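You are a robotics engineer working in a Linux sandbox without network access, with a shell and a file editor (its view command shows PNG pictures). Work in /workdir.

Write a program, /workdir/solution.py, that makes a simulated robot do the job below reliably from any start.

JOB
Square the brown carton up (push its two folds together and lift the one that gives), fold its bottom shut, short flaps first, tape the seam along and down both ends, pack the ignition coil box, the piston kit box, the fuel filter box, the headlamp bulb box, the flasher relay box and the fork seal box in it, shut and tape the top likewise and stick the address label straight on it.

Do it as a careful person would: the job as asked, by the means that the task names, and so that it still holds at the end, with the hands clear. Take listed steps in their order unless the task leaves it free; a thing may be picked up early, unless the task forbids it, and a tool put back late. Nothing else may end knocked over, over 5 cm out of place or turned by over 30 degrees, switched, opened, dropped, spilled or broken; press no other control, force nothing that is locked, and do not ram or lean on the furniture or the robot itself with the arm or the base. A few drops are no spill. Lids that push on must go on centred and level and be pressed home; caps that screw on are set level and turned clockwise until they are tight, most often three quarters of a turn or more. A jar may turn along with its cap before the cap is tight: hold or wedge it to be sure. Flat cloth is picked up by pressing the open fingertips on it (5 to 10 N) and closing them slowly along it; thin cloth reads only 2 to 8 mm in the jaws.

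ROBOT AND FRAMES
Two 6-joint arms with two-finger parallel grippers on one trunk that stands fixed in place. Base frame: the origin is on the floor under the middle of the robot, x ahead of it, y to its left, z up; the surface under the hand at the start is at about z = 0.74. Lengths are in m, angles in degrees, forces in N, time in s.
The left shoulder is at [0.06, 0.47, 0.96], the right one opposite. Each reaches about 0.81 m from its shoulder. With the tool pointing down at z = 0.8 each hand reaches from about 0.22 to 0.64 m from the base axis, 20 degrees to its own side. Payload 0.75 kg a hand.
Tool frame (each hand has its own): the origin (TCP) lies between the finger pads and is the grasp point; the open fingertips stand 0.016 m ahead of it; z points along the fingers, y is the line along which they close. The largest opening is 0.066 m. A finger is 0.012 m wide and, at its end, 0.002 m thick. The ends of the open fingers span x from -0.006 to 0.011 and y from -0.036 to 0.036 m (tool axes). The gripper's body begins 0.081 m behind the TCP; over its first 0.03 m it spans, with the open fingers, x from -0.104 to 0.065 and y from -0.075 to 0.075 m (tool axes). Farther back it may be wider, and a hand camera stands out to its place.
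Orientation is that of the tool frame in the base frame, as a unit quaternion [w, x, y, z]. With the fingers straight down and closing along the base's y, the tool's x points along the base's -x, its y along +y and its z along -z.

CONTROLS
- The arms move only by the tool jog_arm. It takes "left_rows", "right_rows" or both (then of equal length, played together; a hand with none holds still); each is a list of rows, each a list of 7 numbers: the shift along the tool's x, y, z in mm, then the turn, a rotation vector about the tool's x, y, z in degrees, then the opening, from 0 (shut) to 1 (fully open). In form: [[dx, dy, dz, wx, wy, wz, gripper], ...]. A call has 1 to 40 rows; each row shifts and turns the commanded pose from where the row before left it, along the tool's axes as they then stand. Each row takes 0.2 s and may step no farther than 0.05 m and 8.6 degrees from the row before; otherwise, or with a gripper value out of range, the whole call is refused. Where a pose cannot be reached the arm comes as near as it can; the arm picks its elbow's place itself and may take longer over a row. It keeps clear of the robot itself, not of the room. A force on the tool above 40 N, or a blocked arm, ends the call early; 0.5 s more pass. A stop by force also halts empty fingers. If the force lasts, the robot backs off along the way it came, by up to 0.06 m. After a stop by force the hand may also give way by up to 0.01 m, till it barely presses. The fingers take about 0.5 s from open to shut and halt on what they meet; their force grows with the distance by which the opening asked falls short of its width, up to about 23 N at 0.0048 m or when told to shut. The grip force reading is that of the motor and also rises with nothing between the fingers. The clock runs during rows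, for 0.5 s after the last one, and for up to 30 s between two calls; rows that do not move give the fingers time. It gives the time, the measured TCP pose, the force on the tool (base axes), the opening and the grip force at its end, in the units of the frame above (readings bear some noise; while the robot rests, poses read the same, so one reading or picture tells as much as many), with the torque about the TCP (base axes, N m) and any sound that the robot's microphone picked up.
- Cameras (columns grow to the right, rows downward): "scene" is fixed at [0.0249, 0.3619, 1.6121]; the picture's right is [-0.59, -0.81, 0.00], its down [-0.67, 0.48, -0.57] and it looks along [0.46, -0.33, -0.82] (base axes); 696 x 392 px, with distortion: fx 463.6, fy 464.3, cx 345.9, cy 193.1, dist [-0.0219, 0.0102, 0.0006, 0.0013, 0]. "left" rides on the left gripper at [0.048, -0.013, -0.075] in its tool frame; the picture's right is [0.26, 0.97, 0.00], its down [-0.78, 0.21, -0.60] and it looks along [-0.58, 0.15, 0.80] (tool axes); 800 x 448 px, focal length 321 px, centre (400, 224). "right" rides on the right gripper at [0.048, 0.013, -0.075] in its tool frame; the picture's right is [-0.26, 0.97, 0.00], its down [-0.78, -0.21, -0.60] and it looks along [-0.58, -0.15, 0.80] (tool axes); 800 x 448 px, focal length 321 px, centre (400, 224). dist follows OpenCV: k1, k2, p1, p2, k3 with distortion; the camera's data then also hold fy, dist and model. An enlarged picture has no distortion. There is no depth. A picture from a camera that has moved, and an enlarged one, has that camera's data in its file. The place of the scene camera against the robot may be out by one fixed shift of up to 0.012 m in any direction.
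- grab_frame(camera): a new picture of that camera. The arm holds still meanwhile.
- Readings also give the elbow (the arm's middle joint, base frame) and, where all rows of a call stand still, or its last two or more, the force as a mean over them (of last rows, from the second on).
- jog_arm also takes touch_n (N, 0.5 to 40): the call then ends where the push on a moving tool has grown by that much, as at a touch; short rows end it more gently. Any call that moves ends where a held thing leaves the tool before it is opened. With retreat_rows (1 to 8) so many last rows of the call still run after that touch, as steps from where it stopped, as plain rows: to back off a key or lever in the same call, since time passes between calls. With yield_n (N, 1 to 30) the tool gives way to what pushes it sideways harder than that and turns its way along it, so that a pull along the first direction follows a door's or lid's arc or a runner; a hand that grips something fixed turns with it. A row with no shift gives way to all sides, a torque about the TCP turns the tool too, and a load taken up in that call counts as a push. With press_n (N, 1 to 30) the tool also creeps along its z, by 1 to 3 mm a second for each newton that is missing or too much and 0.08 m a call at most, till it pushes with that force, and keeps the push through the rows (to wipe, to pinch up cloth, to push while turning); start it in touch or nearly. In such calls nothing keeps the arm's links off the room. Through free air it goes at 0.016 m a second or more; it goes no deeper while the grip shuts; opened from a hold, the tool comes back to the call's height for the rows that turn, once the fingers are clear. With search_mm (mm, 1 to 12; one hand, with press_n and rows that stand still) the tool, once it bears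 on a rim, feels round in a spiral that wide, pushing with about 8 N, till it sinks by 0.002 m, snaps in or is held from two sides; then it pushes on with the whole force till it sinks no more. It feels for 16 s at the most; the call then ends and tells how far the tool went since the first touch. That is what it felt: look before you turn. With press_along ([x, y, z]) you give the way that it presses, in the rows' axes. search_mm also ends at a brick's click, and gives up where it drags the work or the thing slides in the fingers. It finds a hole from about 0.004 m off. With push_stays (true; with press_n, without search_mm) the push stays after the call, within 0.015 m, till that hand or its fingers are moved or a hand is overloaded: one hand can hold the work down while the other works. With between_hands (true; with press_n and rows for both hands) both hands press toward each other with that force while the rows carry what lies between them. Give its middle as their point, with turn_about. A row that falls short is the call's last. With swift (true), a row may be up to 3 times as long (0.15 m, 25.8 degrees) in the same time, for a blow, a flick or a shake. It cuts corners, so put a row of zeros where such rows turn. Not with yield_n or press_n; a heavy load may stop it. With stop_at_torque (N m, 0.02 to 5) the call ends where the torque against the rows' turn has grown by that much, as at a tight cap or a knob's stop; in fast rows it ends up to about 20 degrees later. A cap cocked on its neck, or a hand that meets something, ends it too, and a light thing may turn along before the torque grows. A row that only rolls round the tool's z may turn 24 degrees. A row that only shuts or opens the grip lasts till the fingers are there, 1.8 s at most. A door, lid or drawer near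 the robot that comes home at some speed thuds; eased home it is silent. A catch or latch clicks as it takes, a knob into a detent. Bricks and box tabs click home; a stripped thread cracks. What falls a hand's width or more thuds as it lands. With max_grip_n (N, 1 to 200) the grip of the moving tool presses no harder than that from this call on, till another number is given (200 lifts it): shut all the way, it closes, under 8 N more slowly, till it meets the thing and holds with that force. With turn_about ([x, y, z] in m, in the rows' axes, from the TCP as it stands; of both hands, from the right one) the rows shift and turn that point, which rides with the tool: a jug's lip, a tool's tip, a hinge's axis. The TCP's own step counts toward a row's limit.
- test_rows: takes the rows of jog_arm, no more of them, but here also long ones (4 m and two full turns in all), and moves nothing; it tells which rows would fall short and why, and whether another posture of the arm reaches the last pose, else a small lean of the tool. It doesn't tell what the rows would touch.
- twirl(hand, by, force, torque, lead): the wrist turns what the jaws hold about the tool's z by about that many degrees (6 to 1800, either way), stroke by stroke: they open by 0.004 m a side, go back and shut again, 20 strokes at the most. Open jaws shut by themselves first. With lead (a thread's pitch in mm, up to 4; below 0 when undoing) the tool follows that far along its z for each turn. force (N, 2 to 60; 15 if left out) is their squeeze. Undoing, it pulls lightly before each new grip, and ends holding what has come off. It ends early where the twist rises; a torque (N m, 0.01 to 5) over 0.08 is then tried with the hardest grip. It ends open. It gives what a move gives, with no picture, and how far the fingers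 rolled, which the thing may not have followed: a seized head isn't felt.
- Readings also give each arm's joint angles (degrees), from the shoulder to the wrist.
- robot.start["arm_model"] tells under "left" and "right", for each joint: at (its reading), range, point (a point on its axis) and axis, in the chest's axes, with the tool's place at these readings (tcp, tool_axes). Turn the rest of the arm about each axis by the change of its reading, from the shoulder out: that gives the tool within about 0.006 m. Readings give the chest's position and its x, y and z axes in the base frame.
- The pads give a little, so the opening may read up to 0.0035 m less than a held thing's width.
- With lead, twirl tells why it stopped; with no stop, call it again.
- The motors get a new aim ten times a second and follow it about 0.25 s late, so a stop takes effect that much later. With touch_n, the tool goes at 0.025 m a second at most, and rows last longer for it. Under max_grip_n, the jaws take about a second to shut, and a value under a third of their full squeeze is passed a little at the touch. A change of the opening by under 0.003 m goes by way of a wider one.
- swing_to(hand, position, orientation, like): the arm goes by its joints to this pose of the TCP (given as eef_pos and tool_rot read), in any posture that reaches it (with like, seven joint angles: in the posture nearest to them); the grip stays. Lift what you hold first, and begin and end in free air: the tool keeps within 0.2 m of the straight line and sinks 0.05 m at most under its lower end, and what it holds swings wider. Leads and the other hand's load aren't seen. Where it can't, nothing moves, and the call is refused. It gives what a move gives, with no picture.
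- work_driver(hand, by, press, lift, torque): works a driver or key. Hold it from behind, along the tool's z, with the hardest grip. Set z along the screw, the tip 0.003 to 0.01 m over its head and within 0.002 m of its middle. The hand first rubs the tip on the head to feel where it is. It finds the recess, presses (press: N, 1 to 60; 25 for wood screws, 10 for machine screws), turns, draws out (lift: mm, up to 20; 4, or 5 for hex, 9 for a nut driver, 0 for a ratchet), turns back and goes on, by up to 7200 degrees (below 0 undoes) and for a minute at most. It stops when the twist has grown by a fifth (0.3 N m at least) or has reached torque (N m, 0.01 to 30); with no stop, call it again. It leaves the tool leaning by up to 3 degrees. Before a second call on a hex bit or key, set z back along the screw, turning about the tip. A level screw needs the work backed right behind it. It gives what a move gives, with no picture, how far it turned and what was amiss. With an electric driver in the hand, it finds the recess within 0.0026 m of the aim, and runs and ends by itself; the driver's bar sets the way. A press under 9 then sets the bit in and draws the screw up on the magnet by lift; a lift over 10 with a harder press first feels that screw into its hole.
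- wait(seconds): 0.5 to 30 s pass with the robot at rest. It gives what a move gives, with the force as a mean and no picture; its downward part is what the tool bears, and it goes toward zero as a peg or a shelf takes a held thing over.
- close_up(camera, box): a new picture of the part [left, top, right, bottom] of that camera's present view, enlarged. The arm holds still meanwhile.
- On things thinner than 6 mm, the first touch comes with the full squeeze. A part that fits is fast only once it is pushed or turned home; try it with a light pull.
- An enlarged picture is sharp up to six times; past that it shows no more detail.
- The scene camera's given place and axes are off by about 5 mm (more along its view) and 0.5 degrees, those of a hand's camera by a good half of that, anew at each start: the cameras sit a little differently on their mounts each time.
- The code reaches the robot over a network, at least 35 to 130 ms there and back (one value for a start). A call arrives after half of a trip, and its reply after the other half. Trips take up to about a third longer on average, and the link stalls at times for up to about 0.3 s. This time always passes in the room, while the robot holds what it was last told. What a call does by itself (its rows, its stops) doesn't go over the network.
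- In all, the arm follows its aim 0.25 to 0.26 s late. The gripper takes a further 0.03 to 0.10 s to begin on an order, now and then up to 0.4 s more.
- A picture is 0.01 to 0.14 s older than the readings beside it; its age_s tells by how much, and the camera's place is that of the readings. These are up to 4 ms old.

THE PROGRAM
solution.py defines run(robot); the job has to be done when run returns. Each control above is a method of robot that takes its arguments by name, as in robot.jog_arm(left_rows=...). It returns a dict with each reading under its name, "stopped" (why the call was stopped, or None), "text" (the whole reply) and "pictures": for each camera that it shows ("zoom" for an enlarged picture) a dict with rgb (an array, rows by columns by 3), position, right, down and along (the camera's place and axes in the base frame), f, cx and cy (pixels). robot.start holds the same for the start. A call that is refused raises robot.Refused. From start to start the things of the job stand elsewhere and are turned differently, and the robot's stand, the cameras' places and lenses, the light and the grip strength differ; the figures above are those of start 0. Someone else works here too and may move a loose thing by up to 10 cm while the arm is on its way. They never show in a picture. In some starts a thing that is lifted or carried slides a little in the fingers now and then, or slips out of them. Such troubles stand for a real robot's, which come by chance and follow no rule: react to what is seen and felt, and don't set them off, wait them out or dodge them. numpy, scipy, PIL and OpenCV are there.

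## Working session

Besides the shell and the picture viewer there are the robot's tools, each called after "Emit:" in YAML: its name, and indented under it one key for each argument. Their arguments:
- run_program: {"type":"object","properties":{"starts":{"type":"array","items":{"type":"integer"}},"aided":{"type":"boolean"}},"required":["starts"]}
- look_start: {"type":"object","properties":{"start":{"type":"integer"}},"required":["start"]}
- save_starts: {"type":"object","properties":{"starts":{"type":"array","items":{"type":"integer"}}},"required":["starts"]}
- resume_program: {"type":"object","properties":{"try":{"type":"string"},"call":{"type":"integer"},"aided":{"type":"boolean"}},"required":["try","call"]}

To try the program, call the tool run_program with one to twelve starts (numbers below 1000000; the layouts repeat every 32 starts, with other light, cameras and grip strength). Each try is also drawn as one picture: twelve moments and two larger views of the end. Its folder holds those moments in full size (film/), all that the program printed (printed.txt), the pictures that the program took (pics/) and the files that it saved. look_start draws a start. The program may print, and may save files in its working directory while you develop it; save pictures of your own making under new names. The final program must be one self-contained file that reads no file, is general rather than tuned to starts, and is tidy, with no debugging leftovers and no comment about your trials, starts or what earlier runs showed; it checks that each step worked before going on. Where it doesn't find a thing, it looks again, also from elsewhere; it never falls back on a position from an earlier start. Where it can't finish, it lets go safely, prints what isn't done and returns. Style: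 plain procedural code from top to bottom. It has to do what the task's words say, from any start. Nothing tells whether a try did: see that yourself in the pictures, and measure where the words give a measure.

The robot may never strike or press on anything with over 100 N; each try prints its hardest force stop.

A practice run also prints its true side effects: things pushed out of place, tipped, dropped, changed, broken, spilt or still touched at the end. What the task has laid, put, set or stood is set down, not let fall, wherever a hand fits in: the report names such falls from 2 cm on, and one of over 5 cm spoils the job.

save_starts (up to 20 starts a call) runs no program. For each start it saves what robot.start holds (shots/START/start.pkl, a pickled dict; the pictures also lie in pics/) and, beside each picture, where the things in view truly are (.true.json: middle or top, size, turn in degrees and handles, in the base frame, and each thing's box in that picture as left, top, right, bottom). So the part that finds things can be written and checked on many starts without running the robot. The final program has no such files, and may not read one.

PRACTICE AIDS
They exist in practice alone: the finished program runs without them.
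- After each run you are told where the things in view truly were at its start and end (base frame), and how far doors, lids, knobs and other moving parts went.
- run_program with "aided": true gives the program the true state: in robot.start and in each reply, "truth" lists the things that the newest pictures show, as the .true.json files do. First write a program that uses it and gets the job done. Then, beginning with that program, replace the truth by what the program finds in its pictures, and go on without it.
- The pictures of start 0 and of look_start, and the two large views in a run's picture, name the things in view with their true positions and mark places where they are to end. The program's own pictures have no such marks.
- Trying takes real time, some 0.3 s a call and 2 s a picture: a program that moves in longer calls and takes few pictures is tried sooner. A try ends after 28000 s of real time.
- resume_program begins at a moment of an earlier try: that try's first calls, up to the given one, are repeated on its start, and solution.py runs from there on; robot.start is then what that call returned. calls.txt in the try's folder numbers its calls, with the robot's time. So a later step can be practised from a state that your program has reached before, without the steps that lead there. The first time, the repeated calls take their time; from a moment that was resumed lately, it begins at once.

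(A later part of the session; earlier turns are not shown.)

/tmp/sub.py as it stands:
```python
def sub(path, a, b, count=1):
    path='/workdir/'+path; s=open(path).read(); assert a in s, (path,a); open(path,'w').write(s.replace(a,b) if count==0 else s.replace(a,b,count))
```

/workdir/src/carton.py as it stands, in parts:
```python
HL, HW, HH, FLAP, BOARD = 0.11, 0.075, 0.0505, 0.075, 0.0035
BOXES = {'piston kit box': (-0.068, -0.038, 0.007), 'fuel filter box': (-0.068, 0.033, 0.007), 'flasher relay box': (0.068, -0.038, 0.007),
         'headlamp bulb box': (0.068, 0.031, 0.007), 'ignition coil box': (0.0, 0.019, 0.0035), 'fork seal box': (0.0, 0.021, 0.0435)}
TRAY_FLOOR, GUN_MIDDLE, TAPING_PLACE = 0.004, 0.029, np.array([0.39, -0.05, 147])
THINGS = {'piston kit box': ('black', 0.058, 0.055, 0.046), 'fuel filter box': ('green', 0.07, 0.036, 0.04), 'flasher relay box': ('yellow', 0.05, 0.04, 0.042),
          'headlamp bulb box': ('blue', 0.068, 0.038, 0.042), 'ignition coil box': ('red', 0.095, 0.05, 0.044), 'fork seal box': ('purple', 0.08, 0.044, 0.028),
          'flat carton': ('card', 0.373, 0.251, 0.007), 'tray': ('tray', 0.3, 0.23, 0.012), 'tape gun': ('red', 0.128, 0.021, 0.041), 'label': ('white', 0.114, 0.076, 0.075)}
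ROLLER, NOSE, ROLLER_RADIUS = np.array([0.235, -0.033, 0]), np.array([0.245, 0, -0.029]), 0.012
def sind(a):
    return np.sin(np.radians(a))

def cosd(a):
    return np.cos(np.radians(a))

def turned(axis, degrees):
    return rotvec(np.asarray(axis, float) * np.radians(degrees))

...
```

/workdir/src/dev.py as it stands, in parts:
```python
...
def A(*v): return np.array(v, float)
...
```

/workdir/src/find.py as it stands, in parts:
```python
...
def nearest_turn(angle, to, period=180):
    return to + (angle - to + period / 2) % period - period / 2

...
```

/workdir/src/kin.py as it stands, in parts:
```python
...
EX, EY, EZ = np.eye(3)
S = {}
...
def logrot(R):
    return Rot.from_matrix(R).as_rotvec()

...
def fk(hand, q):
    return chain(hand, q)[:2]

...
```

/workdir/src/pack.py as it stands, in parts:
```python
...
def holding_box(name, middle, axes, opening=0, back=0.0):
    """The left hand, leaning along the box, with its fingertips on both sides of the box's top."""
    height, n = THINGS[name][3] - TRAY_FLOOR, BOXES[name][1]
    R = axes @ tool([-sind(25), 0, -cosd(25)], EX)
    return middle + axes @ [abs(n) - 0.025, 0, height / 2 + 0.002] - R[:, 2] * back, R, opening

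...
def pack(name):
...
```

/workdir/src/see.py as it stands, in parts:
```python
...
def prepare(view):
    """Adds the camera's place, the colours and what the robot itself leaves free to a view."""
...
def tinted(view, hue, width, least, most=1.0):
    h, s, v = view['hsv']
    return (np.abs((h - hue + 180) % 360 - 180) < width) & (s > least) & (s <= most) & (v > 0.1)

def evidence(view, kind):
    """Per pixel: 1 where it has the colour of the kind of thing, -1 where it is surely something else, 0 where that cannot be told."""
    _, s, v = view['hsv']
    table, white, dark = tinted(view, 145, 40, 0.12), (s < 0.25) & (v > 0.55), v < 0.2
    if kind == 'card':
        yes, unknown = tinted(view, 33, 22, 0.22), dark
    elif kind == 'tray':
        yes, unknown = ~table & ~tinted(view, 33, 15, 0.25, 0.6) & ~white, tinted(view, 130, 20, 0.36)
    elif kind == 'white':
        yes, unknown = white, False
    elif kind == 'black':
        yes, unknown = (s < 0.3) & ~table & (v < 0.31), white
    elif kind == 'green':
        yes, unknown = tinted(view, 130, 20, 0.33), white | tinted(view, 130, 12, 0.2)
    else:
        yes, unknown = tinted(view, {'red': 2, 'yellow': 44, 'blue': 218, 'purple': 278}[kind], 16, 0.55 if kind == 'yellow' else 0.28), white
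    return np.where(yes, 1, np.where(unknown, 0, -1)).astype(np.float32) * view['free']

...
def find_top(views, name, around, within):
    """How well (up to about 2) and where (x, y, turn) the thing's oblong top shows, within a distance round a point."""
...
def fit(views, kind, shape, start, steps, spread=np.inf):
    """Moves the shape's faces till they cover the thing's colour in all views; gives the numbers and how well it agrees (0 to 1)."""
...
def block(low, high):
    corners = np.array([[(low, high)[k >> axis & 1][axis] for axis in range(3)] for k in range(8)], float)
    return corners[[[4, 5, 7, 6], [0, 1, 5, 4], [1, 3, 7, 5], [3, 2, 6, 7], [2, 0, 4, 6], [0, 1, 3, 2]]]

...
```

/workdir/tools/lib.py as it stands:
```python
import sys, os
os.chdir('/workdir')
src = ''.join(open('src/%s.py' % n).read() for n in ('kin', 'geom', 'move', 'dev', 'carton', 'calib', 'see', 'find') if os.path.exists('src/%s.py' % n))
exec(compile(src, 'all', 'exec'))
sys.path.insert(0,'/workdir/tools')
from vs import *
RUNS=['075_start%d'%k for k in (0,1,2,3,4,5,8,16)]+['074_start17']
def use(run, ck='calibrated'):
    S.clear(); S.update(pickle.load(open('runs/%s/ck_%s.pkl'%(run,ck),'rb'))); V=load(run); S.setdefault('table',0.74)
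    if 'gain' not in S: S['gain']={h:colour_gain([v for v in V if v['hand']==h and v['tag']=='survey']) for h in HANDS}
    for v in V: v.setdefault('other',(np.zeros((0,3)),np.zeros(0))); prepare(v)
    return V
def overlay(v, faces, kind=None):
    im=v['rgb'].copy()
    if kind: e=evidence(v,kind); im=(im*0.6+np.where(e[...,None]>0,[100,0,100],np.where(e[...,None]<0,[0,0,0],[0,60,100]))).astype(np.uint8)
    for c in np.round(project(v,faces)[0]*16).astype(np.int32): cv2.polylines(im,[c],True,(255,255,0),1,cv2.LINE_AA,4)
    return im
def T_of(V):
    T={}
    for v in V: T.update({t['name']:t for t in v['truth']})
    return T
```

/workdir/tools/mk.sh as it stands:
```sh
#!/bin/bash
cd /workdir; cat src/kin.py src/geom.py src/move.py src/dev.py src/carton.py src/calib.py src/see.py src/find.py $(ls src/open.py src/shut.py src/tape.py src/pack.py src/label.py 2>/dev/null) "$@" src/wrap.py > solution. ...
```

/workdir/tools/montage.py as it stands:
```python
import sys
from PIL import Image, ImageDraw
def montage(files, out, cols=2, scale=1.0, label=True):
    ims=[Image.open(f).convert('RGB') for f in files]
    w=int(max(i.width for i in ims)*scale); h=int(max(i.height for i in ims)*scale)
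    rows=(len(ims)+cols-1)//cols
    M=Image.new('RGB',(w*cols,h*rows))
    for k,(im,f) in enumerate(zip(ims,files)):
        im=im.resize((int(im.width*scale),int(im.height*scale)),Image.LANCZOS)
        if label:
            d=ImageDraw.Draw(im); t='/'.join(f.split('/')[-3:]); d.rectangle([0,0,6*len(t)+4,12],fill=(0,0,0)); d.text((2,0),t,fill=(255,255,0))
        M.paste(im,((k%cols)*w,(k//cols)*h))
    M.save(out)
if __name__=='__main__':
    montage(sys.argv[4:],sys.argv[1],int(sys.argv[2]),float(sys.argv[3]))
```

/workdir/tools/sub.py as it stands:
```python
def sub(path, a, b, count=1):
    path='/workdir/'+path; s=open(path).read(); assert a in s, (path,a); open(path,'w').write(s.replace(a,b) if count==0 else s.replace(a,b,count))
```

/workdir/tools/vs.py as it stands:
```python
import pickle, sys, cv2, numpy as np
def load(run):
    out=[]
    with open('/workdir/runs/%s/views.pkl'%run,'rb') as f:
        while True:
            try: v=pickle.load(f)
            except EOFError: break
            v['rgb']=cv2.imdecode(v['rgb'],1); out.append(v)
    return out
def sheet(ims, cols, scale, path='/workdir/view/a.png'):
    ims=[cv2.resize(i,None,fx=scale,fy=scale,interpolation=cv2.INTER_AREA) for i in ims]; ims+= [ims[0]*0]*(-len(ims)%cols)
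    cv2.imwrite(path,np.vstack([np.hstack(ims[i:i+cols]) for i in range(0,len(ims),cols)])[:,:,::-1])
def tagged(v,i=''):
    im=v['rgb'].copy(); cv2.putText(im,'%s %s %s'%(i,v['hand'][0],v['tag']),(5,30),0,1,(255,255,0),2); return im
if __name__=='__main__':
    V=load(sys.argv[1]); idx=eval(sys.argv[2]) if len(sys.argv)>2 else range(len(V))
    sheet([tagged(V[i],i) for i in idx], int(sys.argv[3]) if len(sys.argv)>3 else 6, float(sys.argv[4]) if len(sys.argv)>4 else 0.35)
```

```bash
cd /workdir && tail -9 runs/080_start17/log.txt | cut -c1-200; tail -6 runs/080_start17/calls.txt | cut -c1-300; ls runs/080_start17/*.jpg | tail -3; echo; sed -n '/CHECKPOINT turned/,$p' runs/080_start3/log.txt | cut -c1-200;  echo; sed -n '/CHECKPOINT turned/,$p' runs/080_start12/log.txt | grep -v '^[0-9]* ease\| in l\| out l' | cut -c1-150
```

```text
423 right 84 l e[-2 1 0] F[0 1 -10] w0 r e[-1 1 0] F[0 -1 -10] w0 ([0.436, 0.005, 0.866], 148.0, 90) rb90 lb90 fb90 bb84 rw89
428 held l e[-1 2 0] F[4 -6 -23] w40 r e[-2 2 -3] F[-1 -2 4] w0 ([0.437, 0.006, 0.866], 148.0, 90) rb90 fb90 rw89 bb90 lb90
441 carton 0.97 [  0.401  -0.058 147.6    -0.64   91.08   91.14   90.     90.78 ] off (6,-0,-0.4) shear 1 rb90 fb90 bb90 lb90
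441 CHECKPOINT shut0 call 227
445 locate tape gun 1.86 0.98 (4,-1,-0.2)
454 at handle l e[-1 2 0] F[4 -7 -24] w40 r e[-2 0 0] F[0 0 0] w43 ([0.437, 0.007, 0.866], 148.0, 90) rb90 fb90 rw89 bb90 lb90
458 light grip l e[-1 2 0] F[4 -7 -24] w40 r e[-2 0 -1] F[-1 0 4] w22 ([0.437, 0.007, 0.866], 148.0, 90) rb90 fb90 rw89 bb90 lb90
462 stopped stopped in row 13 (right hand): the held thing left the tool; the commanded pose is now the measured one
464 CRASH Trouble('stopped in row 13 (right hand): the held thing left the tool; the commanded pose is now the measured one') [('run', 1522), ('shut_and_tape', 1511), ('take_gun', 1391), ('move', 249)
231 452.8 s jog_arm
232 454.5 s jog_arm
233 458.1 s jog_arm
234 461.8 s jog_arm
235 462.6 s swing_to
236 463.5 s swing_to
runs/080_start17/s007_shorts_down.jpg
runs/080_start17/s008_out.jpg
runs/080_start17/s009_held.jpg

607 CHECKPOINT turned call 345
616 carton 0.93 [  0.381   0.028 133.25   -3.78    4.86    6.36    0.42    3.42 ] off (-0,3,-0.8) shear 2 ft1
619 locate piston kit box 2.13 False (-1,-1,0.0)
627 hover 2.11 (-1,-2,2.0)
629 stopped stopped in row 6 (left hand): the force on the tool passed its limit at 43 N (the readings are from after the stop); the commanded pose is now the mea
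633 stopped stopped in row 5 (left hand): the force on the tool passed its limit at 42 N (the readings are from after the stop); the commanded pose is now the mea
634 CRASH Trouble('stopped in row 5 (left hand): the force on the tool passed its limit at 42 N (the readings are from after the stop); the commanded pose is now the measured one') [('run', 1524), ('p

608 CHECKPOINT turned call 335
616 carton 0.95 [  0.383  -0.003 133.97   -3.03    3.      5.22    1.56    4.44 ] off (5,-3,-0.0) shear 2 lt1 ft1
619 locate piston kit box 2.02 False (6,-4,-1.0)
628 hover 2.01 (6,-6,-1.0)
634 lifted piston kit box 0.0543 0.0543 0.055
638 over piston kit box 0.0543
642 down l e[2 3 5] F[2 -3 -5] w54 ([0.432, 0.055, 0.792], -46.0, 90) rw87 rb89 fb90 ft1 bb89
648     piston kit box [-58. -43. -76.] -137.0 0
658 carton 0.95 [  0.383  -0.003 133.79   -2.1     3.78    6.78    1.14    4.5  ] off (4,-3,-0.2) shear 2 lt1 ft1 lb89
664 locate fuel filter box 2.27 False (6,-6,0.0)
676 hover 2.34 (6,-4,0.0)
682 lifted fuel filter box 0.0351 0.0351 0.036
686 over fuel filter box 0.0351
691 down l e[-1 0 0] F[-1 2 0] w35 ([0.433, 0.055, 0.792], -46.0, 90) rb89 rw87 bb89 fb90 bt-1
696     fuel filter box [-53.  32. -79.] -138.0 0
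707 carton 0.96 [  0.383  -0.003 133.79   -4.35    2.22    5.22    1.44    1.86 ] off (4,-3,-0.2) shear 2 lt1 ft-1 bt-1 lb89
711 locate flasher relay box 2.29 False (6,-7,-1.0)
718 hover 2.25 (6,-6,-1.0)
724 lifted flasher relay box 0.0382 0.0382 0.04
724 SLOW route left 51 0.1
736 over flasher relay box 0.0382
741 down l e[2 1 9] F[-3 4 -4] w38 ([0.433, 0.055, 0.792], -46.0, 90) lb89 fb90 lt1 bb89 ft-1
747     flasher relay box [ 69. -39. -78.] 48.0 0
757 carton 0.94 [  0.383  -0.002 133.43   -3.06    3.36    5.64    0.72    2.22 ] off (4,-2,-0.6) shear 2 lt1 bt-1 ft-1 lb89
762 locate headlamp bulb box 2.32 False (5,-5,-1.0)
770 hover 2.25 (5,-5,-1.0)
776 lifted headlamp bulb box 0.0362 0.0362 0.038
779 over headlamp bulb box 0.0362
784 down l e[-2 1 0] F[0 1 0] w36 ([0.432, 0.055, 0.792], -46.0, 90) lb89 bb89 fb90 lt1 bt-1
789     headlamp bulb box [ 67.  30. -78.] -136.0 0
799 carton 0.94 [  0.383  -0.002 133.79   -2.88    3.78    7.44    0.      3.   ] off (4,-2,-0.2) shear 2 lt1 ft-1 bt-1 lb89
813 locate ignition coil box 2.41 False (8,-7,-1.0)
822 hover 1.86 (7,-7,-1.0)
828 lifted ignition coil box 0.0497 0.0497 0.05
832 over ignition coil box 0.0497
836 down l e[-2 -1 2] F[-1 2 0] w50 ([0.432, 0.054, 0.793], -46.0, 90) bb89 fb90 lb89 rb89 bt-1
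842     ignition coil box [  5.  18. -80.] -135.0 0
852 carton 0.95 [  0.383  -0.002 133.79   -2.31    4.5     6.78    1.5     3.   ] off (4,-2,-0.2) shear 2 lt1 bt-1 ft-1 lb89
861 locate fork seal box 2.39 False (6,-5,-1.0)
869 hover 2.31 (5,-4,1.0)
875 lifted fork seal box 0.042 0.042 0.044
879 over fork seal box 0.042
883 down l e[-3 1 -2] F[-1 2 1] w42 ([0.432, 0.055, 0.792], -46.0, 90) bb89 bt-1 fb90 lb89 rb89
888     fork seal box [  7.  20. -48.] -135.0 0
888 CHECKPOINT packed call 500
901 carton 0.95 [  0.383  -0.003 133.22   -3.06    2.28   -2.22    0.72    1.5  ] off (5,-3,-0.8) shear 2 lt1 bt-1 ft-1
910 CRASH Trouble('left hand cannot reach [0.463 0.072 0.84 ] [[0.39, 0.36, -0.85], [0.68, -0.73, 0.0], [-0.62, -0.58, -0.53]] [-28.  71. -60. -55.  9
```

```bash
cd /workdir && ls runs/080_start17/film | tail -5; ls runs/080_start17/pics | tail -12; grep -n "tape gun" runs/078_start17/log.txt | head -3 | cut -c1-200; python3 - <<'EOF'
import glob,subprocess
f=sorted(glob.glob('/workdir/runs/080_start17/pics/*.png'))
print([x.split('/')[-1] for x in f[-8:]])
EOF
```

```text
07_232s.png
08_261s.png
09_331s.png
10_392s.png
11_464s.png
231_scene.json
231_scene.png
244_scene.json
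244_scene.png
257_zoom.json
257_zoom.png
261_right.json
261_right.png
264_right.json
264_right.png
267_right.json
267_right.png
58:441 locate tape gun 1.87 0.98 (4,-1,-0.1)
131:614    red tape gun {'centre': [0.462, -0.278, 0.769], 'yaw': -7.0, 'tilt': 0, 'foot_top_z': [0.74, 0.798], 'handles': [[0.367, -0.284, 0.769]]}
['222_left.png', '225_right.png', '231_scene.png', '244_scene.png', '257_zoom.png', '261_right.png', '264_right.png', '267_right.png']
```

```bash
cd /workdir && python3 tools/montage.py view/a.png 2 0.85 runs/080_start17/pics/267_right.png runs/080_start17/film/11_464s.png; sed -n '/locate tape gun/,/drooped/p' runs/078_start17/log.txt | cut -c1-150
```

```text
441 locate tape gun 1.87 0.98 (4,-1,-0.1)
450 at handle l e[-1 2 0] F[4 -6 -24] w40 r e[-2 -1 1] F[2 1 -5] w43 ([0.437, 0.004, 0.866], 147.0, 90) rb90 fb90 rw88 bb90 lb90
453 light grip l e[-1 2 0] F[4 -6 -24] w40 r e[-2 0 0] F[1 1 -2] w22 ([0.437, 0.004, 0.866], 147.0, 90) rb90 fb90 rw88 bb90 lb90
457 drooped hh[-30  -2 -13] incl 49 pry -0 l e[-1 2 0] F[4 -6 -24] w40 r e[-3 -1 -1] F[0 0 2] w22 ([0.437, 0.005, 0.866], 147.0, 90) rb90 fb90 rw88 bb
```

View /workdir/view/a.png

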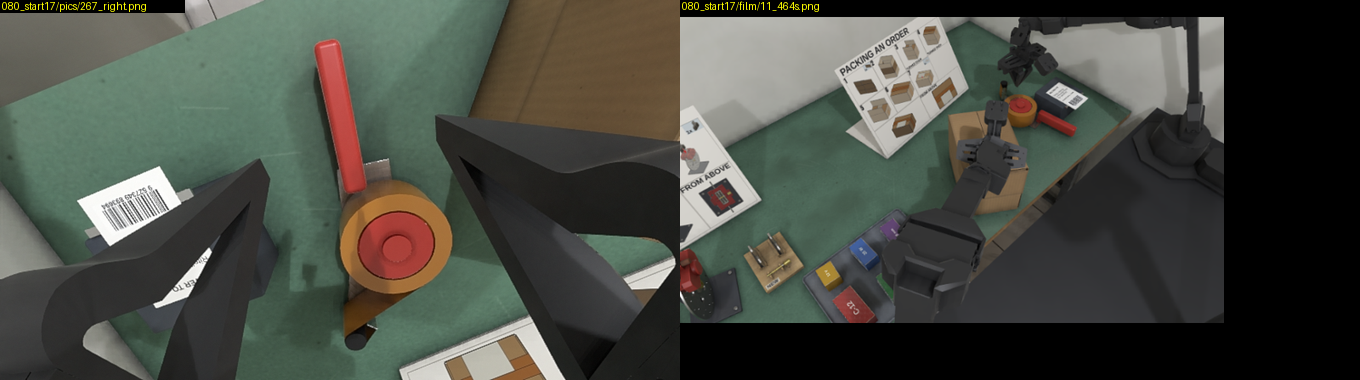

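```bash
cd /workdir && cat > tools/rec.py <<'EOF'
def recs(run):
    out=[]
    with open('/workdir/runs/%s/rec.pkl'%run,'rb') as f:
        while True:
            try: r=pickle.load(f)
            except EOFError: break
            r['rgb']=cv2.imdecode(r['pic']['rgb'],1); out.append(r)
    return out
def rec_view(r):
    p=r['pic']; return prepare(dict(hand=r['cam'],q=r['q'][r['cam']],opening=0.02,other=(np.zeros((0,3)),np.zeros(0)),rgb=r['rgb'],f=p['f'],centre=A(p['cx'],p['cy'])))
def restore_ck(run,ck='calibrated'):
    S.clear(); S.update(pickle.load(open('runs/%s/ck_%s.pkl'%(run,ck),'rb')))
EOF
cat > /tmp/a.py <<'EOF'
exec(open('/workdir/tools/lib.py').read()); exec(open('/workdir/tools/rec.py').read())
ims=[]
for run in ('080_start4','080_start7'):
    R=recs(run); print([(r['tag'],r['cam']) for r in R])
    ims+=[r['rgb'] for r in R if r['tag']=='gun'][1:]
sheet(ims,3,0.6)
EOF
python3 /tmp/a.py
```

```text
[('gun', 'right'), ('gun', 'right'), ('gun', 'right'), ('gun', 'right')]
[('gun', 'right'), ('gun', 'right'), ('gun', 'right'), ('gun', 'right')]
```

View /workdir/view/a.png

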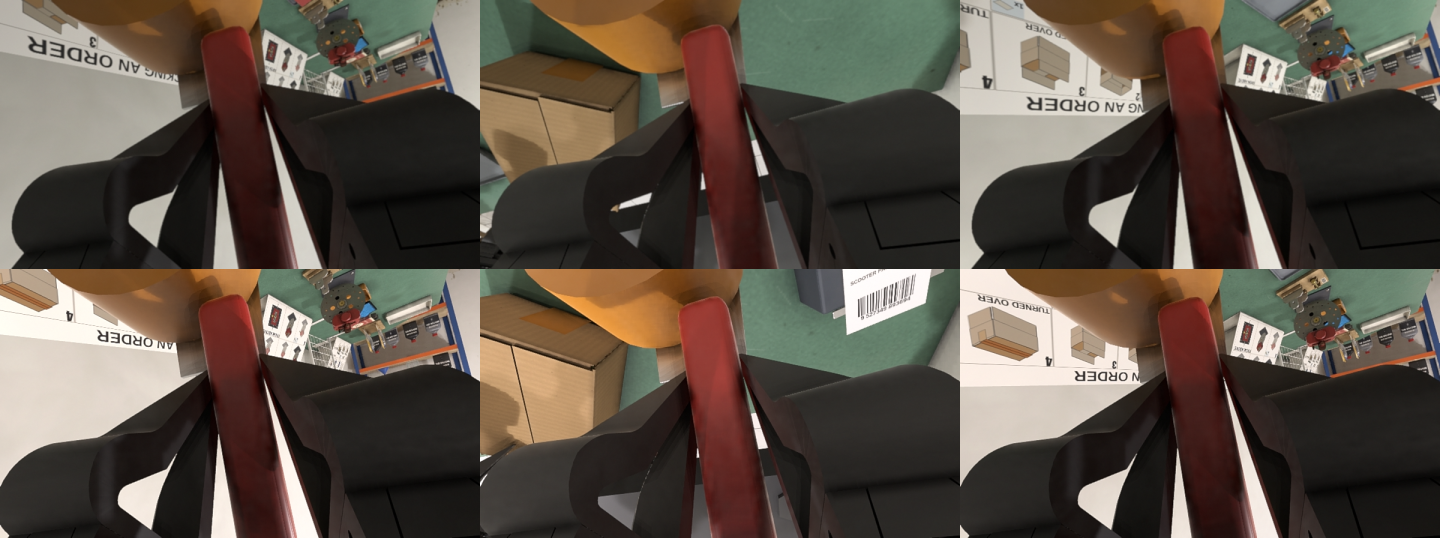

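```bash
cd /workdir && cat > /tmp/a.py <<'EOF'
exec(open('/workdir/tools/lib.py').read()); exec(open('/workdir/tools/rec.py').read())
R=recs('078_start5'); print([(r['tag'],r['cam'][0]) for r in R])
ims=[r['rgb'] for r in R if r['cam']=='left']
sheet(ims[1:7],3,0.6)
EOF
python3 /tmp/a.py; ls runs/080_start4/*.jpg | sed -n '10,16p'
```

```text
[('gun', 'l'), ('gun', 'r'), ('gun', 'l'), ('gun', 'r'), ('gun', 'l'), ('gun', 'r'), ('gun', 'l'), ('gun', 'r'), ('gun', 'l'), ('gun', 'r'), ('gun', 'l'), ('gun', 'r'), ('aside', 'l'), ('wall', 'l')]
runs/080_start4/s010_.jpg
runs/080_start4/s011_gun.jpg
runs/080_start4/s012_.jpg
runs/080_start4/s013_gun.jpg
runs/080_start4/s014_.jpg
runs/080_start4/s015_.jpg
runs/080_start4/s016_.jpg
```

View /workdir/view/a.png

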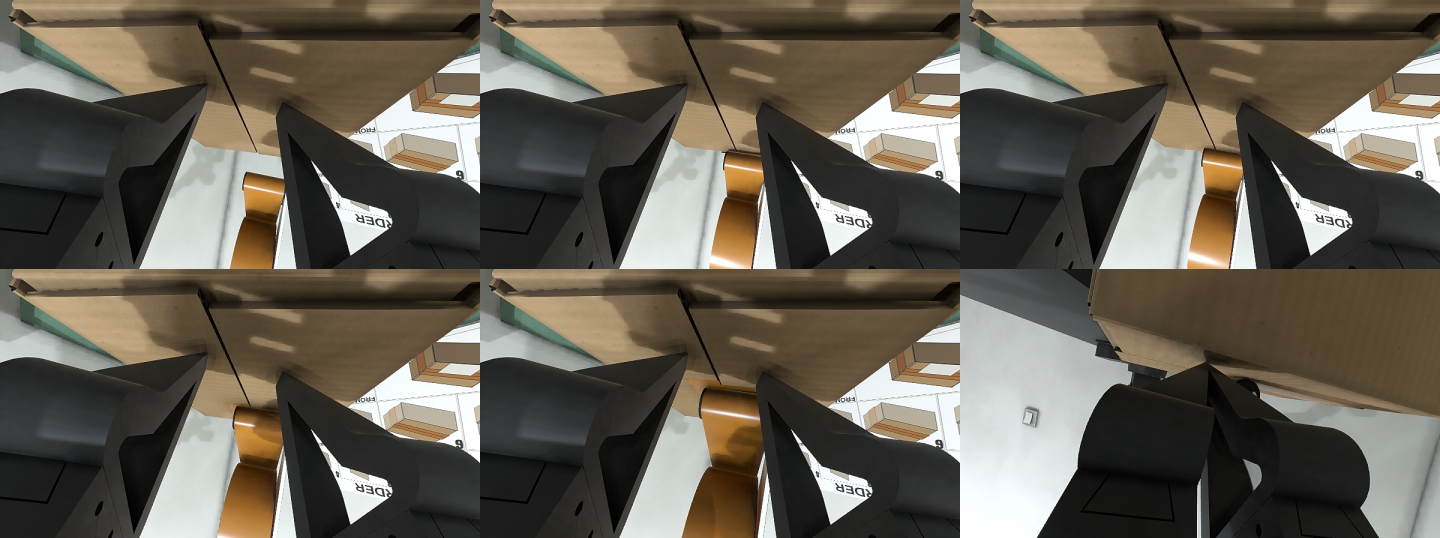

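```bash
cd /workdir && cat > /tmp/e.py <<'EOF'
exec(open('/workdir/tools/sub.py').read())
sub('src/see.py', """    elif kind == 'white':""", """    elif kind == 'tape':
        yes, unknown = tinted(view, 30, 14, 0.55), tinted(view, 33, 22, 0.22)
    elif kind == 'white':""")
EOF
python3 /tmp/e.py; cat > /tmp/a.py <<'EOF'
exec(open('/workdir/tools/lib.py').read()); exec(open('/workdir/tools/rec.py').read())
def band(points, half):
    return np.array([[(*a,-half),(*a,half),(*b,half),(*b,-half)] for a,b in zip(points,points[1:])])
def ring(middle, r):
    a=np.arange(0,361,22.5); return middle+np.column_stack([cosd(a),sind(a)])*r
TAPE=np.vstack([band(ring([0.131,0.025],0.054),0.024), band(ring(ROLLER[:2],0.012),0.024), band([(0.112,-0.026),(0.235,-0.045)],0.024)])
def held(x):
    f=A(sind(x[0]),0,cosd(x[0])); G=np.column_stack([f,-EY,np.cross(f,-EY)])@turned(EZ,x[3])
    return G@A(x[1],0,x[2])+G@A(-0.033,0,0), G
ims=[]
for run in ('078_start5','078_start0'):
    restore_ck(run); R=[r for r in recs(run) if r['cam']=='left' and r['tag']=='gun']
    for r in R[1:6:2]:
        v=rec_view(r); p,Rr=fk('right',r['q']['right']+S['offset']['right'])
        def shape(x):
            h,G=held(x); return (TAPE@G.T+h)@Rr.T+p
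        x,ag=fit([v],'tape',shape,A(47,0,0,0),[1,0.003,0.003,1],A(8,0.02,0.01,2))
        print(run,x.round(4),round(ag,2)); ims.append(overlay(v,shape(x),'tape')[150:,200:600])
sheet(ims,3,1.2)
EOF
python3 /tmp/a.py
```

```text
078_start5 [46.62 -0.    0.    1.25] 0.9
078_start5 [46.87   0.012  0.     1.5  ] 0.86
078_start5 [46.44  0.02  0.    3.  ] 0.85
078_start0 [46.19  -0.003 -0.003  0.75 ] 0.89
078_start0 [47.     0.007  0.     1.5  ] 0.83
078_start0 [46.63   0.016  0.     3.06 ] 0.89
```

View /workdir/view/a.png

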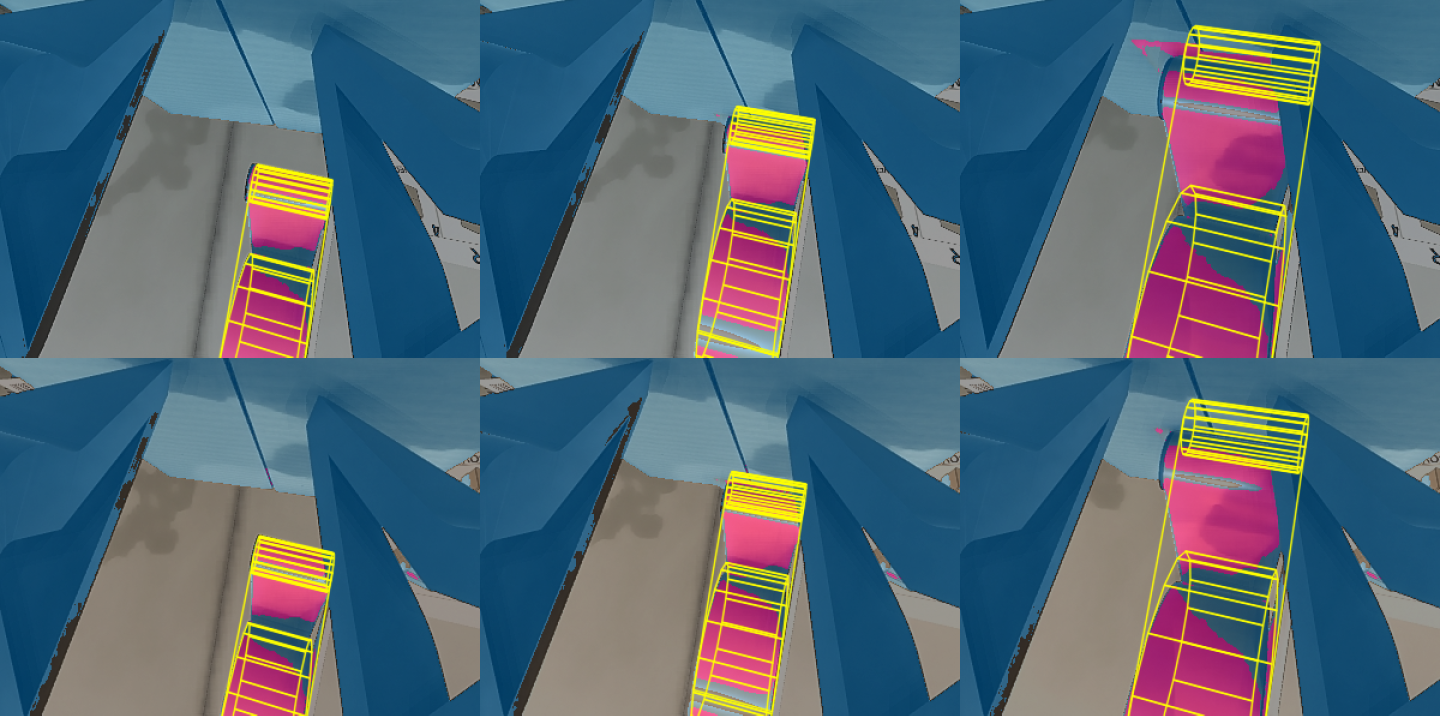

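```bash
cd /workdir && cat > /tmp/e.py <<'EOF'
exec(open('/workdir/tools/sub.py').read())
sub('src/see.py', """tinted(view, 30, 14, 0.55), tinted(view, 33, 22, 0.22)""", """tinted(view, 30, 14, 0.6), False""")
EOF
python3 /tmp/e.py; cat > /tmp/a.py <<'EOF'
exec(open('/workdir/tools/lib.py').read()); exec(open('/workdir/tools/rec.py').read())
def band(points, half):
    return np.array([[(*a,-half),(*a,half),(*b,half),(*b,-half)] for a,b in zip(points,points[1:])])
def ring(middle, r):
    a=np.arange(0,361,22.5); return middle+np.column_stack([cosd(a),sind(a)])*r
TAPE=np.vstack([band(ring([0.131,0.025],0.054),0.024), band(ring(ROLLER[:2],0.012),0.024), band([(0.17,0.025),(0.235,-0.033)],0.024)])
def held(x):
    f=A(sind(x[0]),0,cosd(x[0])); G=np.column_stack([f,-EY,np.cross(f,-EY)])
    return G@A(x[1]-0.033,0,x[2]), G
ims=[]
class Rb: pass
for k in (0,1,3,5,12,17):
    run='078_start%d'%k
    restore_ck(run); R=[r for r in recs(run) if r['cam']=='left' and r['tag']=='gun']; out=[]
    for i,r in enumerate(R[1:6]):
        v=rec_view(r); p,Rr=fk('right',r['q']['right']+S['offset']['right'])
        def shape(x):
            h,G=held(x); return (TAPE@G.T+h)@Rr.T+p
        res=[fit([v],'tape',shape,A(s,0,0),[1,0.003,0.003],A(12,0.01,0.005)) for s in (46.5,40,53)]
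        x,ag=res[0]; h,G=held(x); rim,B=r['carton']; P=(p+Rr@(h+G@ROLLER)-rim-EZ*BOARD)@B
        out.append('%.1f/%.0f/%.0f %.2f n%.0f z%.0f [%.1f %.1f]'%(x[0],x[1]*1e3,x[2]*1e3,ag,P[1]*1e3,P[2]*1e3,res[1][0][0],res[2][0][0]))
        if i in (0,) : ims.append(overlay(v,shape(x),'tape')[150:,200:600])
    print(k,' | '.join(out))
sheet(ims,3,0.9)
EOF
python3 /tmp/a.py
```

```text
0 44.8/-4/0 0.87 n-21 z46 [44.3 45.8] | 46.5/-2/0 0.77 n-15 z23 [45.3 47.9] | 46.7/2/-0 0.72 n-11 z12 [46.3 48.2] | 47.0/3/-1 0.86 n-8 z9 [45.9 48.2] | 46.7/-1/0 0.90 n-8 z13 [43.9 48.4]
1 45.1/-3/0 0.89 n-19 z42 [45.1 45.9] | 45.8/2/-3 0.74 n-18 z18 [43.2 46.8] | 45.8/1/-3 0.74 n-18 z16 [43.9 46.9] | 45.8/2/0 0.87 n-1 z14 [44.6 48.6] | 45.5/0/0 0.91 n-13 z15 [44.1 48.6]
3 45.1/-1/-1 0.87 n-19 z44 [44.8 46.7] | 45.5/4/0 0.72 n-18 z18 [44.9 46.6] | 45.3/3/-0 0.72 n-19 z18 [45.1 46.8] | 45.4/3/0 0.90 n-17 z17 [44.7 48.2] | 45.4/3/-1 0.90 n-17 z17 [43.6 48.1]
5 46.8/-1/-0 0.87 n-14 z42 [45.9 48.6] | 46.9/3/0 0.72 n-14 z19 [46.6 48.8] | 46.9/4/0 0.71 n-11 z14 [46.1 47.7] | 46.9/2/0 0.86 n-10 z15 [45.7 48.5] | 46.4/4/0 0.83 n-11 z13 [45.6 49.9]
12 45.2/-2/-2 0.85 n-21 z44 [44.6 45.2] | 46.3/5/-0 0.72 n-16 z18 [45.6 47.2] | 46.5/7/0 0.71 n-14 z13 [44.8 48.1] | 46.2/2/0 0.87 n-11 z17 [44.8 50.0] | 45.9/11/-1 0.86 n-14 z8 [43.3 49.1]
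17 43.8/-2/-1 0.86 n-24 z45 [43.1 44.7] | 45.6/2/-3 0.72 n-21 z23 [44.4 47.4] | 45.6/3/-3 0.69 n-18 z17 [44.1 46.9] | 45.8/3/-3 0.81 n-4 z14 [45.2 47.2] | 45.6/3/-3 0.88 n-13 z13 [41.9 47.4]
```

View /workdir/view/a.png

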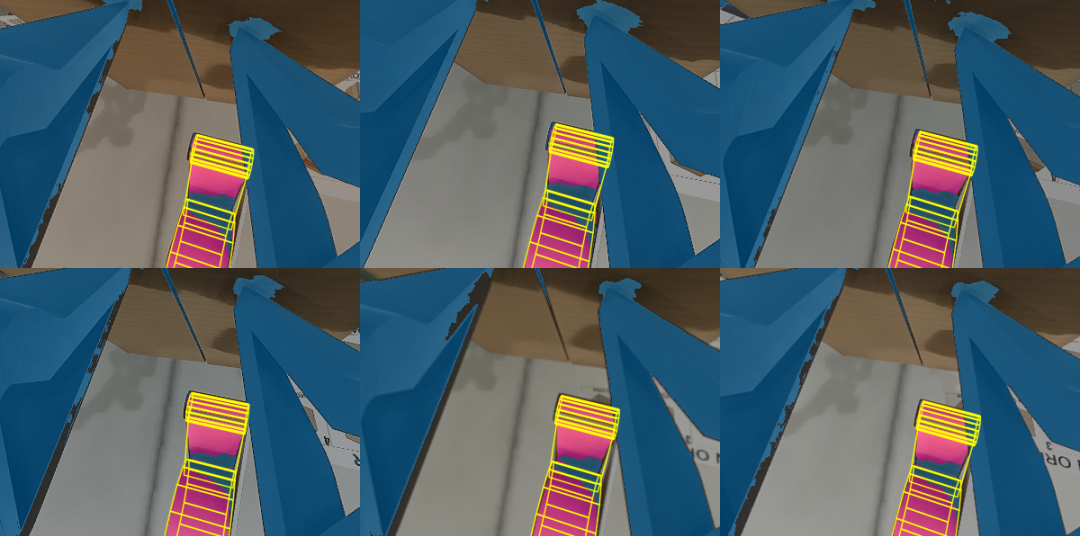

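```bash
cd /workdir && cat > /tmp/a.py <<'EOF'
exec(open('/workdir/tools/lib.py').read())
V=load('080_start4')
ims=[v['rgb'] for t in ('lifted','over','packed') for v in V if v['tag']==t]
print(len(ims))
ims=[ims[k+6*j] for k in (0,1,2,4,5) for j in range(3)]
sheet(ims,3,0.55)
EOF
python3 /tmp/a.py
```

```text
19
```

View /workdir/view/a.png

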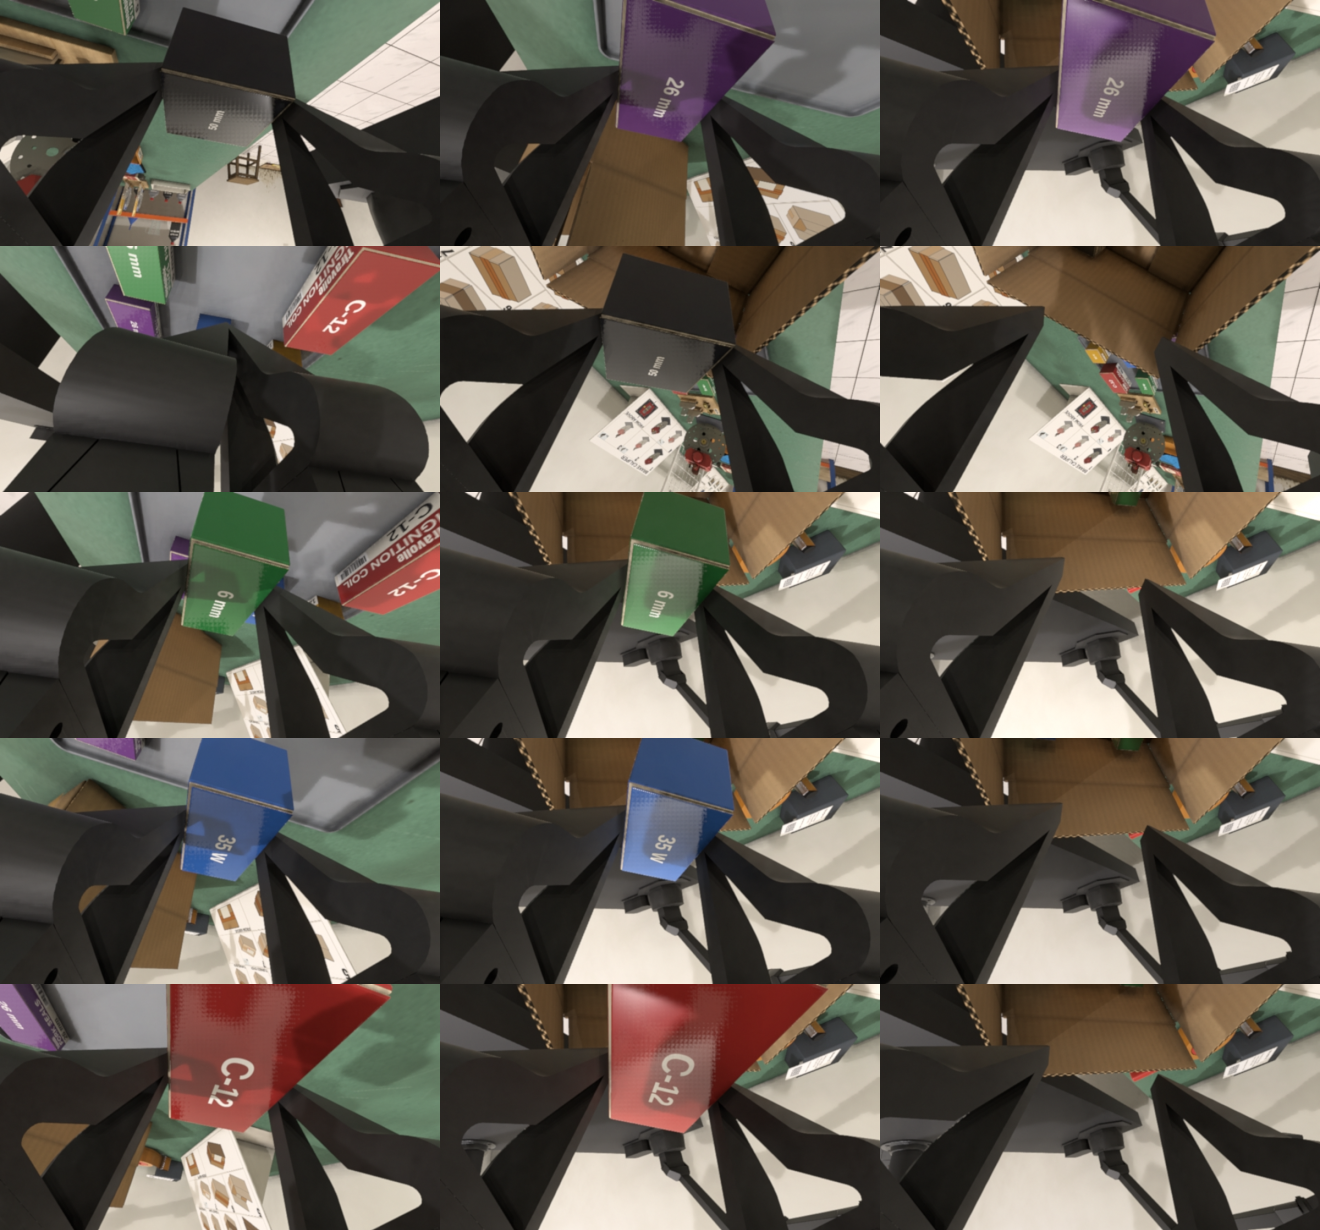

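```bash
cd /workdir && cat > /tmp/a.py <<'EOF'
exec(open('/workdir/tools/lib.py').read()); exec(open('/workdir/src/pack.py').read())
def box_in_jaws(name, x):
    p, R, _ = holding_box(name, np.zeros(3), np.eye(3))
    axes = R.T @ turned(EY, x[2])
    return R.T @ A(x[0], 0, x[1]) - axes @ p, axes
ims=[]
for run in ('080_start4','080_start6','080_start7','080_start12','080_start18'):
    V=use(run,'packed'); out=[]
    for name,v in zip(BOXES,[v for v in V if v['tag']=='over']):
        kind,l,w,top=THINGS[name]; half=A(l,w,top-TRAY_FLOOR)/2; p,R=fk('left',v['q']+S['offset']['left'])
        v['free']=cv2.erode(S['clear']['left'],np.ones((25,25))) if kind=='black' else (v['hsv'][2]>0.15).astype(np.uint8)
        def shape(x):
            m,ax=box_in_jaws(name,x); return (block(-half,half)@ax.T+m)@R.T+p
        x,ag=fit([v],kind,shape,A(0,0,0),[0.003,0.002,3],A(0.01,0.002,4))
        out.append('%s %.0f/%.0f/%.0f %.2f'%(kind[:3],x[0]*1e3,x[1]*1e3,x[2],ag))
        if run=='080_start7': ims.append(overlay(v,shape(x),kind)[:,150:700])
    print(run,' | '.join(out))
sheet(ims,3,0.7)
EOF
python3 /tmp/a.py
```

```text
080_start4 bla 0/0/1 0.79 | gre 0/0/0 0.66 | yel 34/0/-18 0.64 | blu 1/2/0 0.82 | red 1/4/1 0.93 | pur -8/-1/-3 0.49
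080_start6 bla -8/-3/-7 0.78 | gre -2/4/0 0.62 | yel -3/0/-0 0.61 | blu 2/4/-1 0.73 | red 0/3/2 0.91 | pur -7/0/-3 0.48
080_start7 bla -6/0/-9 0.69 | gre -0/-0/3 0.62 | yel -0/-2/-1 0.62 | blu -1/-0/1 0.78 | red 0/2/-0 0.93 | pur -3/-1/-4 0.58
080_start12 bla -1/-1/-2 0.80 | gre -2/0/-1 0.65 | yel 38/-2/-14 0.73 | blu 0/-1/0 0.84 | red 2/-1/0 0.95 | pur -2/-4/-6 0.60
080_start18 bla -9/-2/-11 0.67 | gre -5/-1/0 0.65 | yel 1/-3/-1 0.59 | blu -2/-1/1 0.78 | red 0/-0/0 0.93 | pur -0/-4/-4 0.56
```

View /workdir/view/a.png

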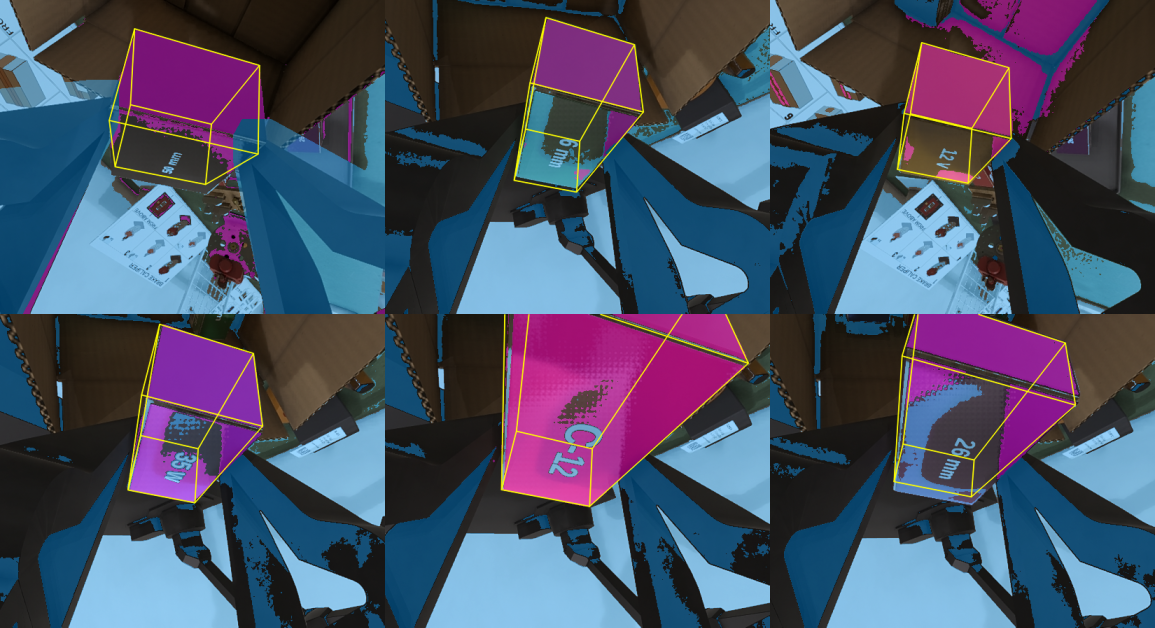

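```bash
cd /workdir && cat > /tmp/a.py <<'EOF'
exec(open('/workdir/tools/lib.py').read()); exec(open('/workdir/src/pack.py').read())
for run in ('080_start4','080_start6','080_start7','080_start12','080_start18'):
    V=use(run,'packed'); out=[]; T0=S['table']
    for name,v in zip(BOXES,[v for v in V if v['tag']=='lifted' and v['opening']>0.02]):
        kind,l,w,top=THINGS[name]; p,R=fk('left',v['q']+S['offset']['left'])
        p0,R0,_=holding_box(name,np.zeros(3),np.eye(3)); axes=R@R0.T; mid=p-axes@p0
        v['free'][:]=1
        S['table']=mid[2]+(top-TRAY_FLOOR)/2-top
        m,pl=find_top([v],name,mid,0.04); d=np.append(pl[:2]-mid[:2],0)@axes
        out.append('%s %.2f %.0f/%.0f/%.0f'%(kind[:3],m,d[0]*1e3,d[1]*1e3,nearest_turn(pl[2]-np.degrees(logrot(axes)[2]),0)))
    print(run,' | '.join(out))
EOF
python3 /tmp/a.py; grep -hE "^[0-9]+ {5}[a-z]" runs/080_start{4,6,7,18}/log.txt | awk '{$1="";print}' | tr -d '.' | sed 's/ box//' | paste - - - - - - | sed -E 's/(piston kit|fuel filter|flasher relay|headlamp bulb|ignition coil|fork seal) //g; s/ +/ /g'; grep -B3 -A3 "lifted fuel filter box 0.00\|lifted fuel filter box 0.0 " runs/080_start4/log.txt | cut -c1-150
```

```text
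080_start4 bla 0.86 -5/-0/2 | gre 1.84 -2/-1/-1 | yel 1.80 -1/-1/-1 | blu 2.19 -2/-1/0 | red 1.57 -7/-0/2 | pur 1.71 -2/-1/-0
080_start6 bla 0.72 -9/32/2 | gre 1.42 -8/-2/0 | yel 1.86 -8/-1/-0 | blu 1.70 -5/-2/0 | red 1.51 -8/1/2 | pur 1.34 -5/-2/0
080_start7 bla 1.08 -4/0/-2 | gre 1.74 1/-0/-0 | yel 1.80 2/0/0 | blu 2.29 -2/-1/-2 | red 1.91 -2/-0/0 | pur 1.42 -6/-2/0
080_start12 bla 1.05 1/1/-0 | gre 1.71 -1/-1/0 | yel 1.75 4/0/1 | blu 2.23 1/-0/-1 | red 1.50 4/2/-4 | pur 1.86 1/-1/0
080_start18 bla 1.17 -4/1/2 | gre 1.78 -1/-0/0 | yel 1.73 6/-0/-0 | blu 2.25 0/0/0 | red 1.83 0/1/-0 | pur 1.66 2/-1/2
 [-69 -41 -78] -1350 0	 [-60 35 -81] -1350 0	 [ 63 -38 -80] 440 0	 [ 62 31 -80] -1360 0	 [ 1 19 -82] -1370 0	 [ 1 24 -50] -1370 0
 [-68 -34 -76] -1380 0	 [-60 37 -79] -1360 0	 [ 61 -39 -78] 430 0	 [ 58 31 -78] -1380 0	 [ -2 24 -80] -1370 0	 [ -0 25 -48] -1360 0
 [-65 -48 -71] -1370 0	 [-57 31 -74] -1340 0	 [ 60 -41 -73] 430 0	 [ 60 27 -73] -1360 0	 [ -1 14 -75] -1370 0	 [ -0 19 -43] -1370 0
 [-65 -37 -74] -1380 0	 [-58 41 -77] -1320 0	 [ 63 -32 -76] 450 0	 [ 61 33 -76] -1360 0	 [ -1 25 -78] -1370 0	 [ 0 22 -46] -1360 0
653 carton 0.96 [  0.381   0.029 134.21   -4.5     3.66    3.      0.36    3.72 ] off (-0,4,1.2) shear 2 ft1 lb89
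659 locate fuel filter box 2.31 False (-1,2,0.0)
672 hover 2.33 (-1,0,0.0)
678 lifted fuel filter box 0.0 0.0 0.036
687 locate fuel filter box 1.19 False (0,2,5.0)
691 locate fuel filter box 2.01 False (-2,2,1.0)
696 hover 2.29 (-2,0,1.0)
```

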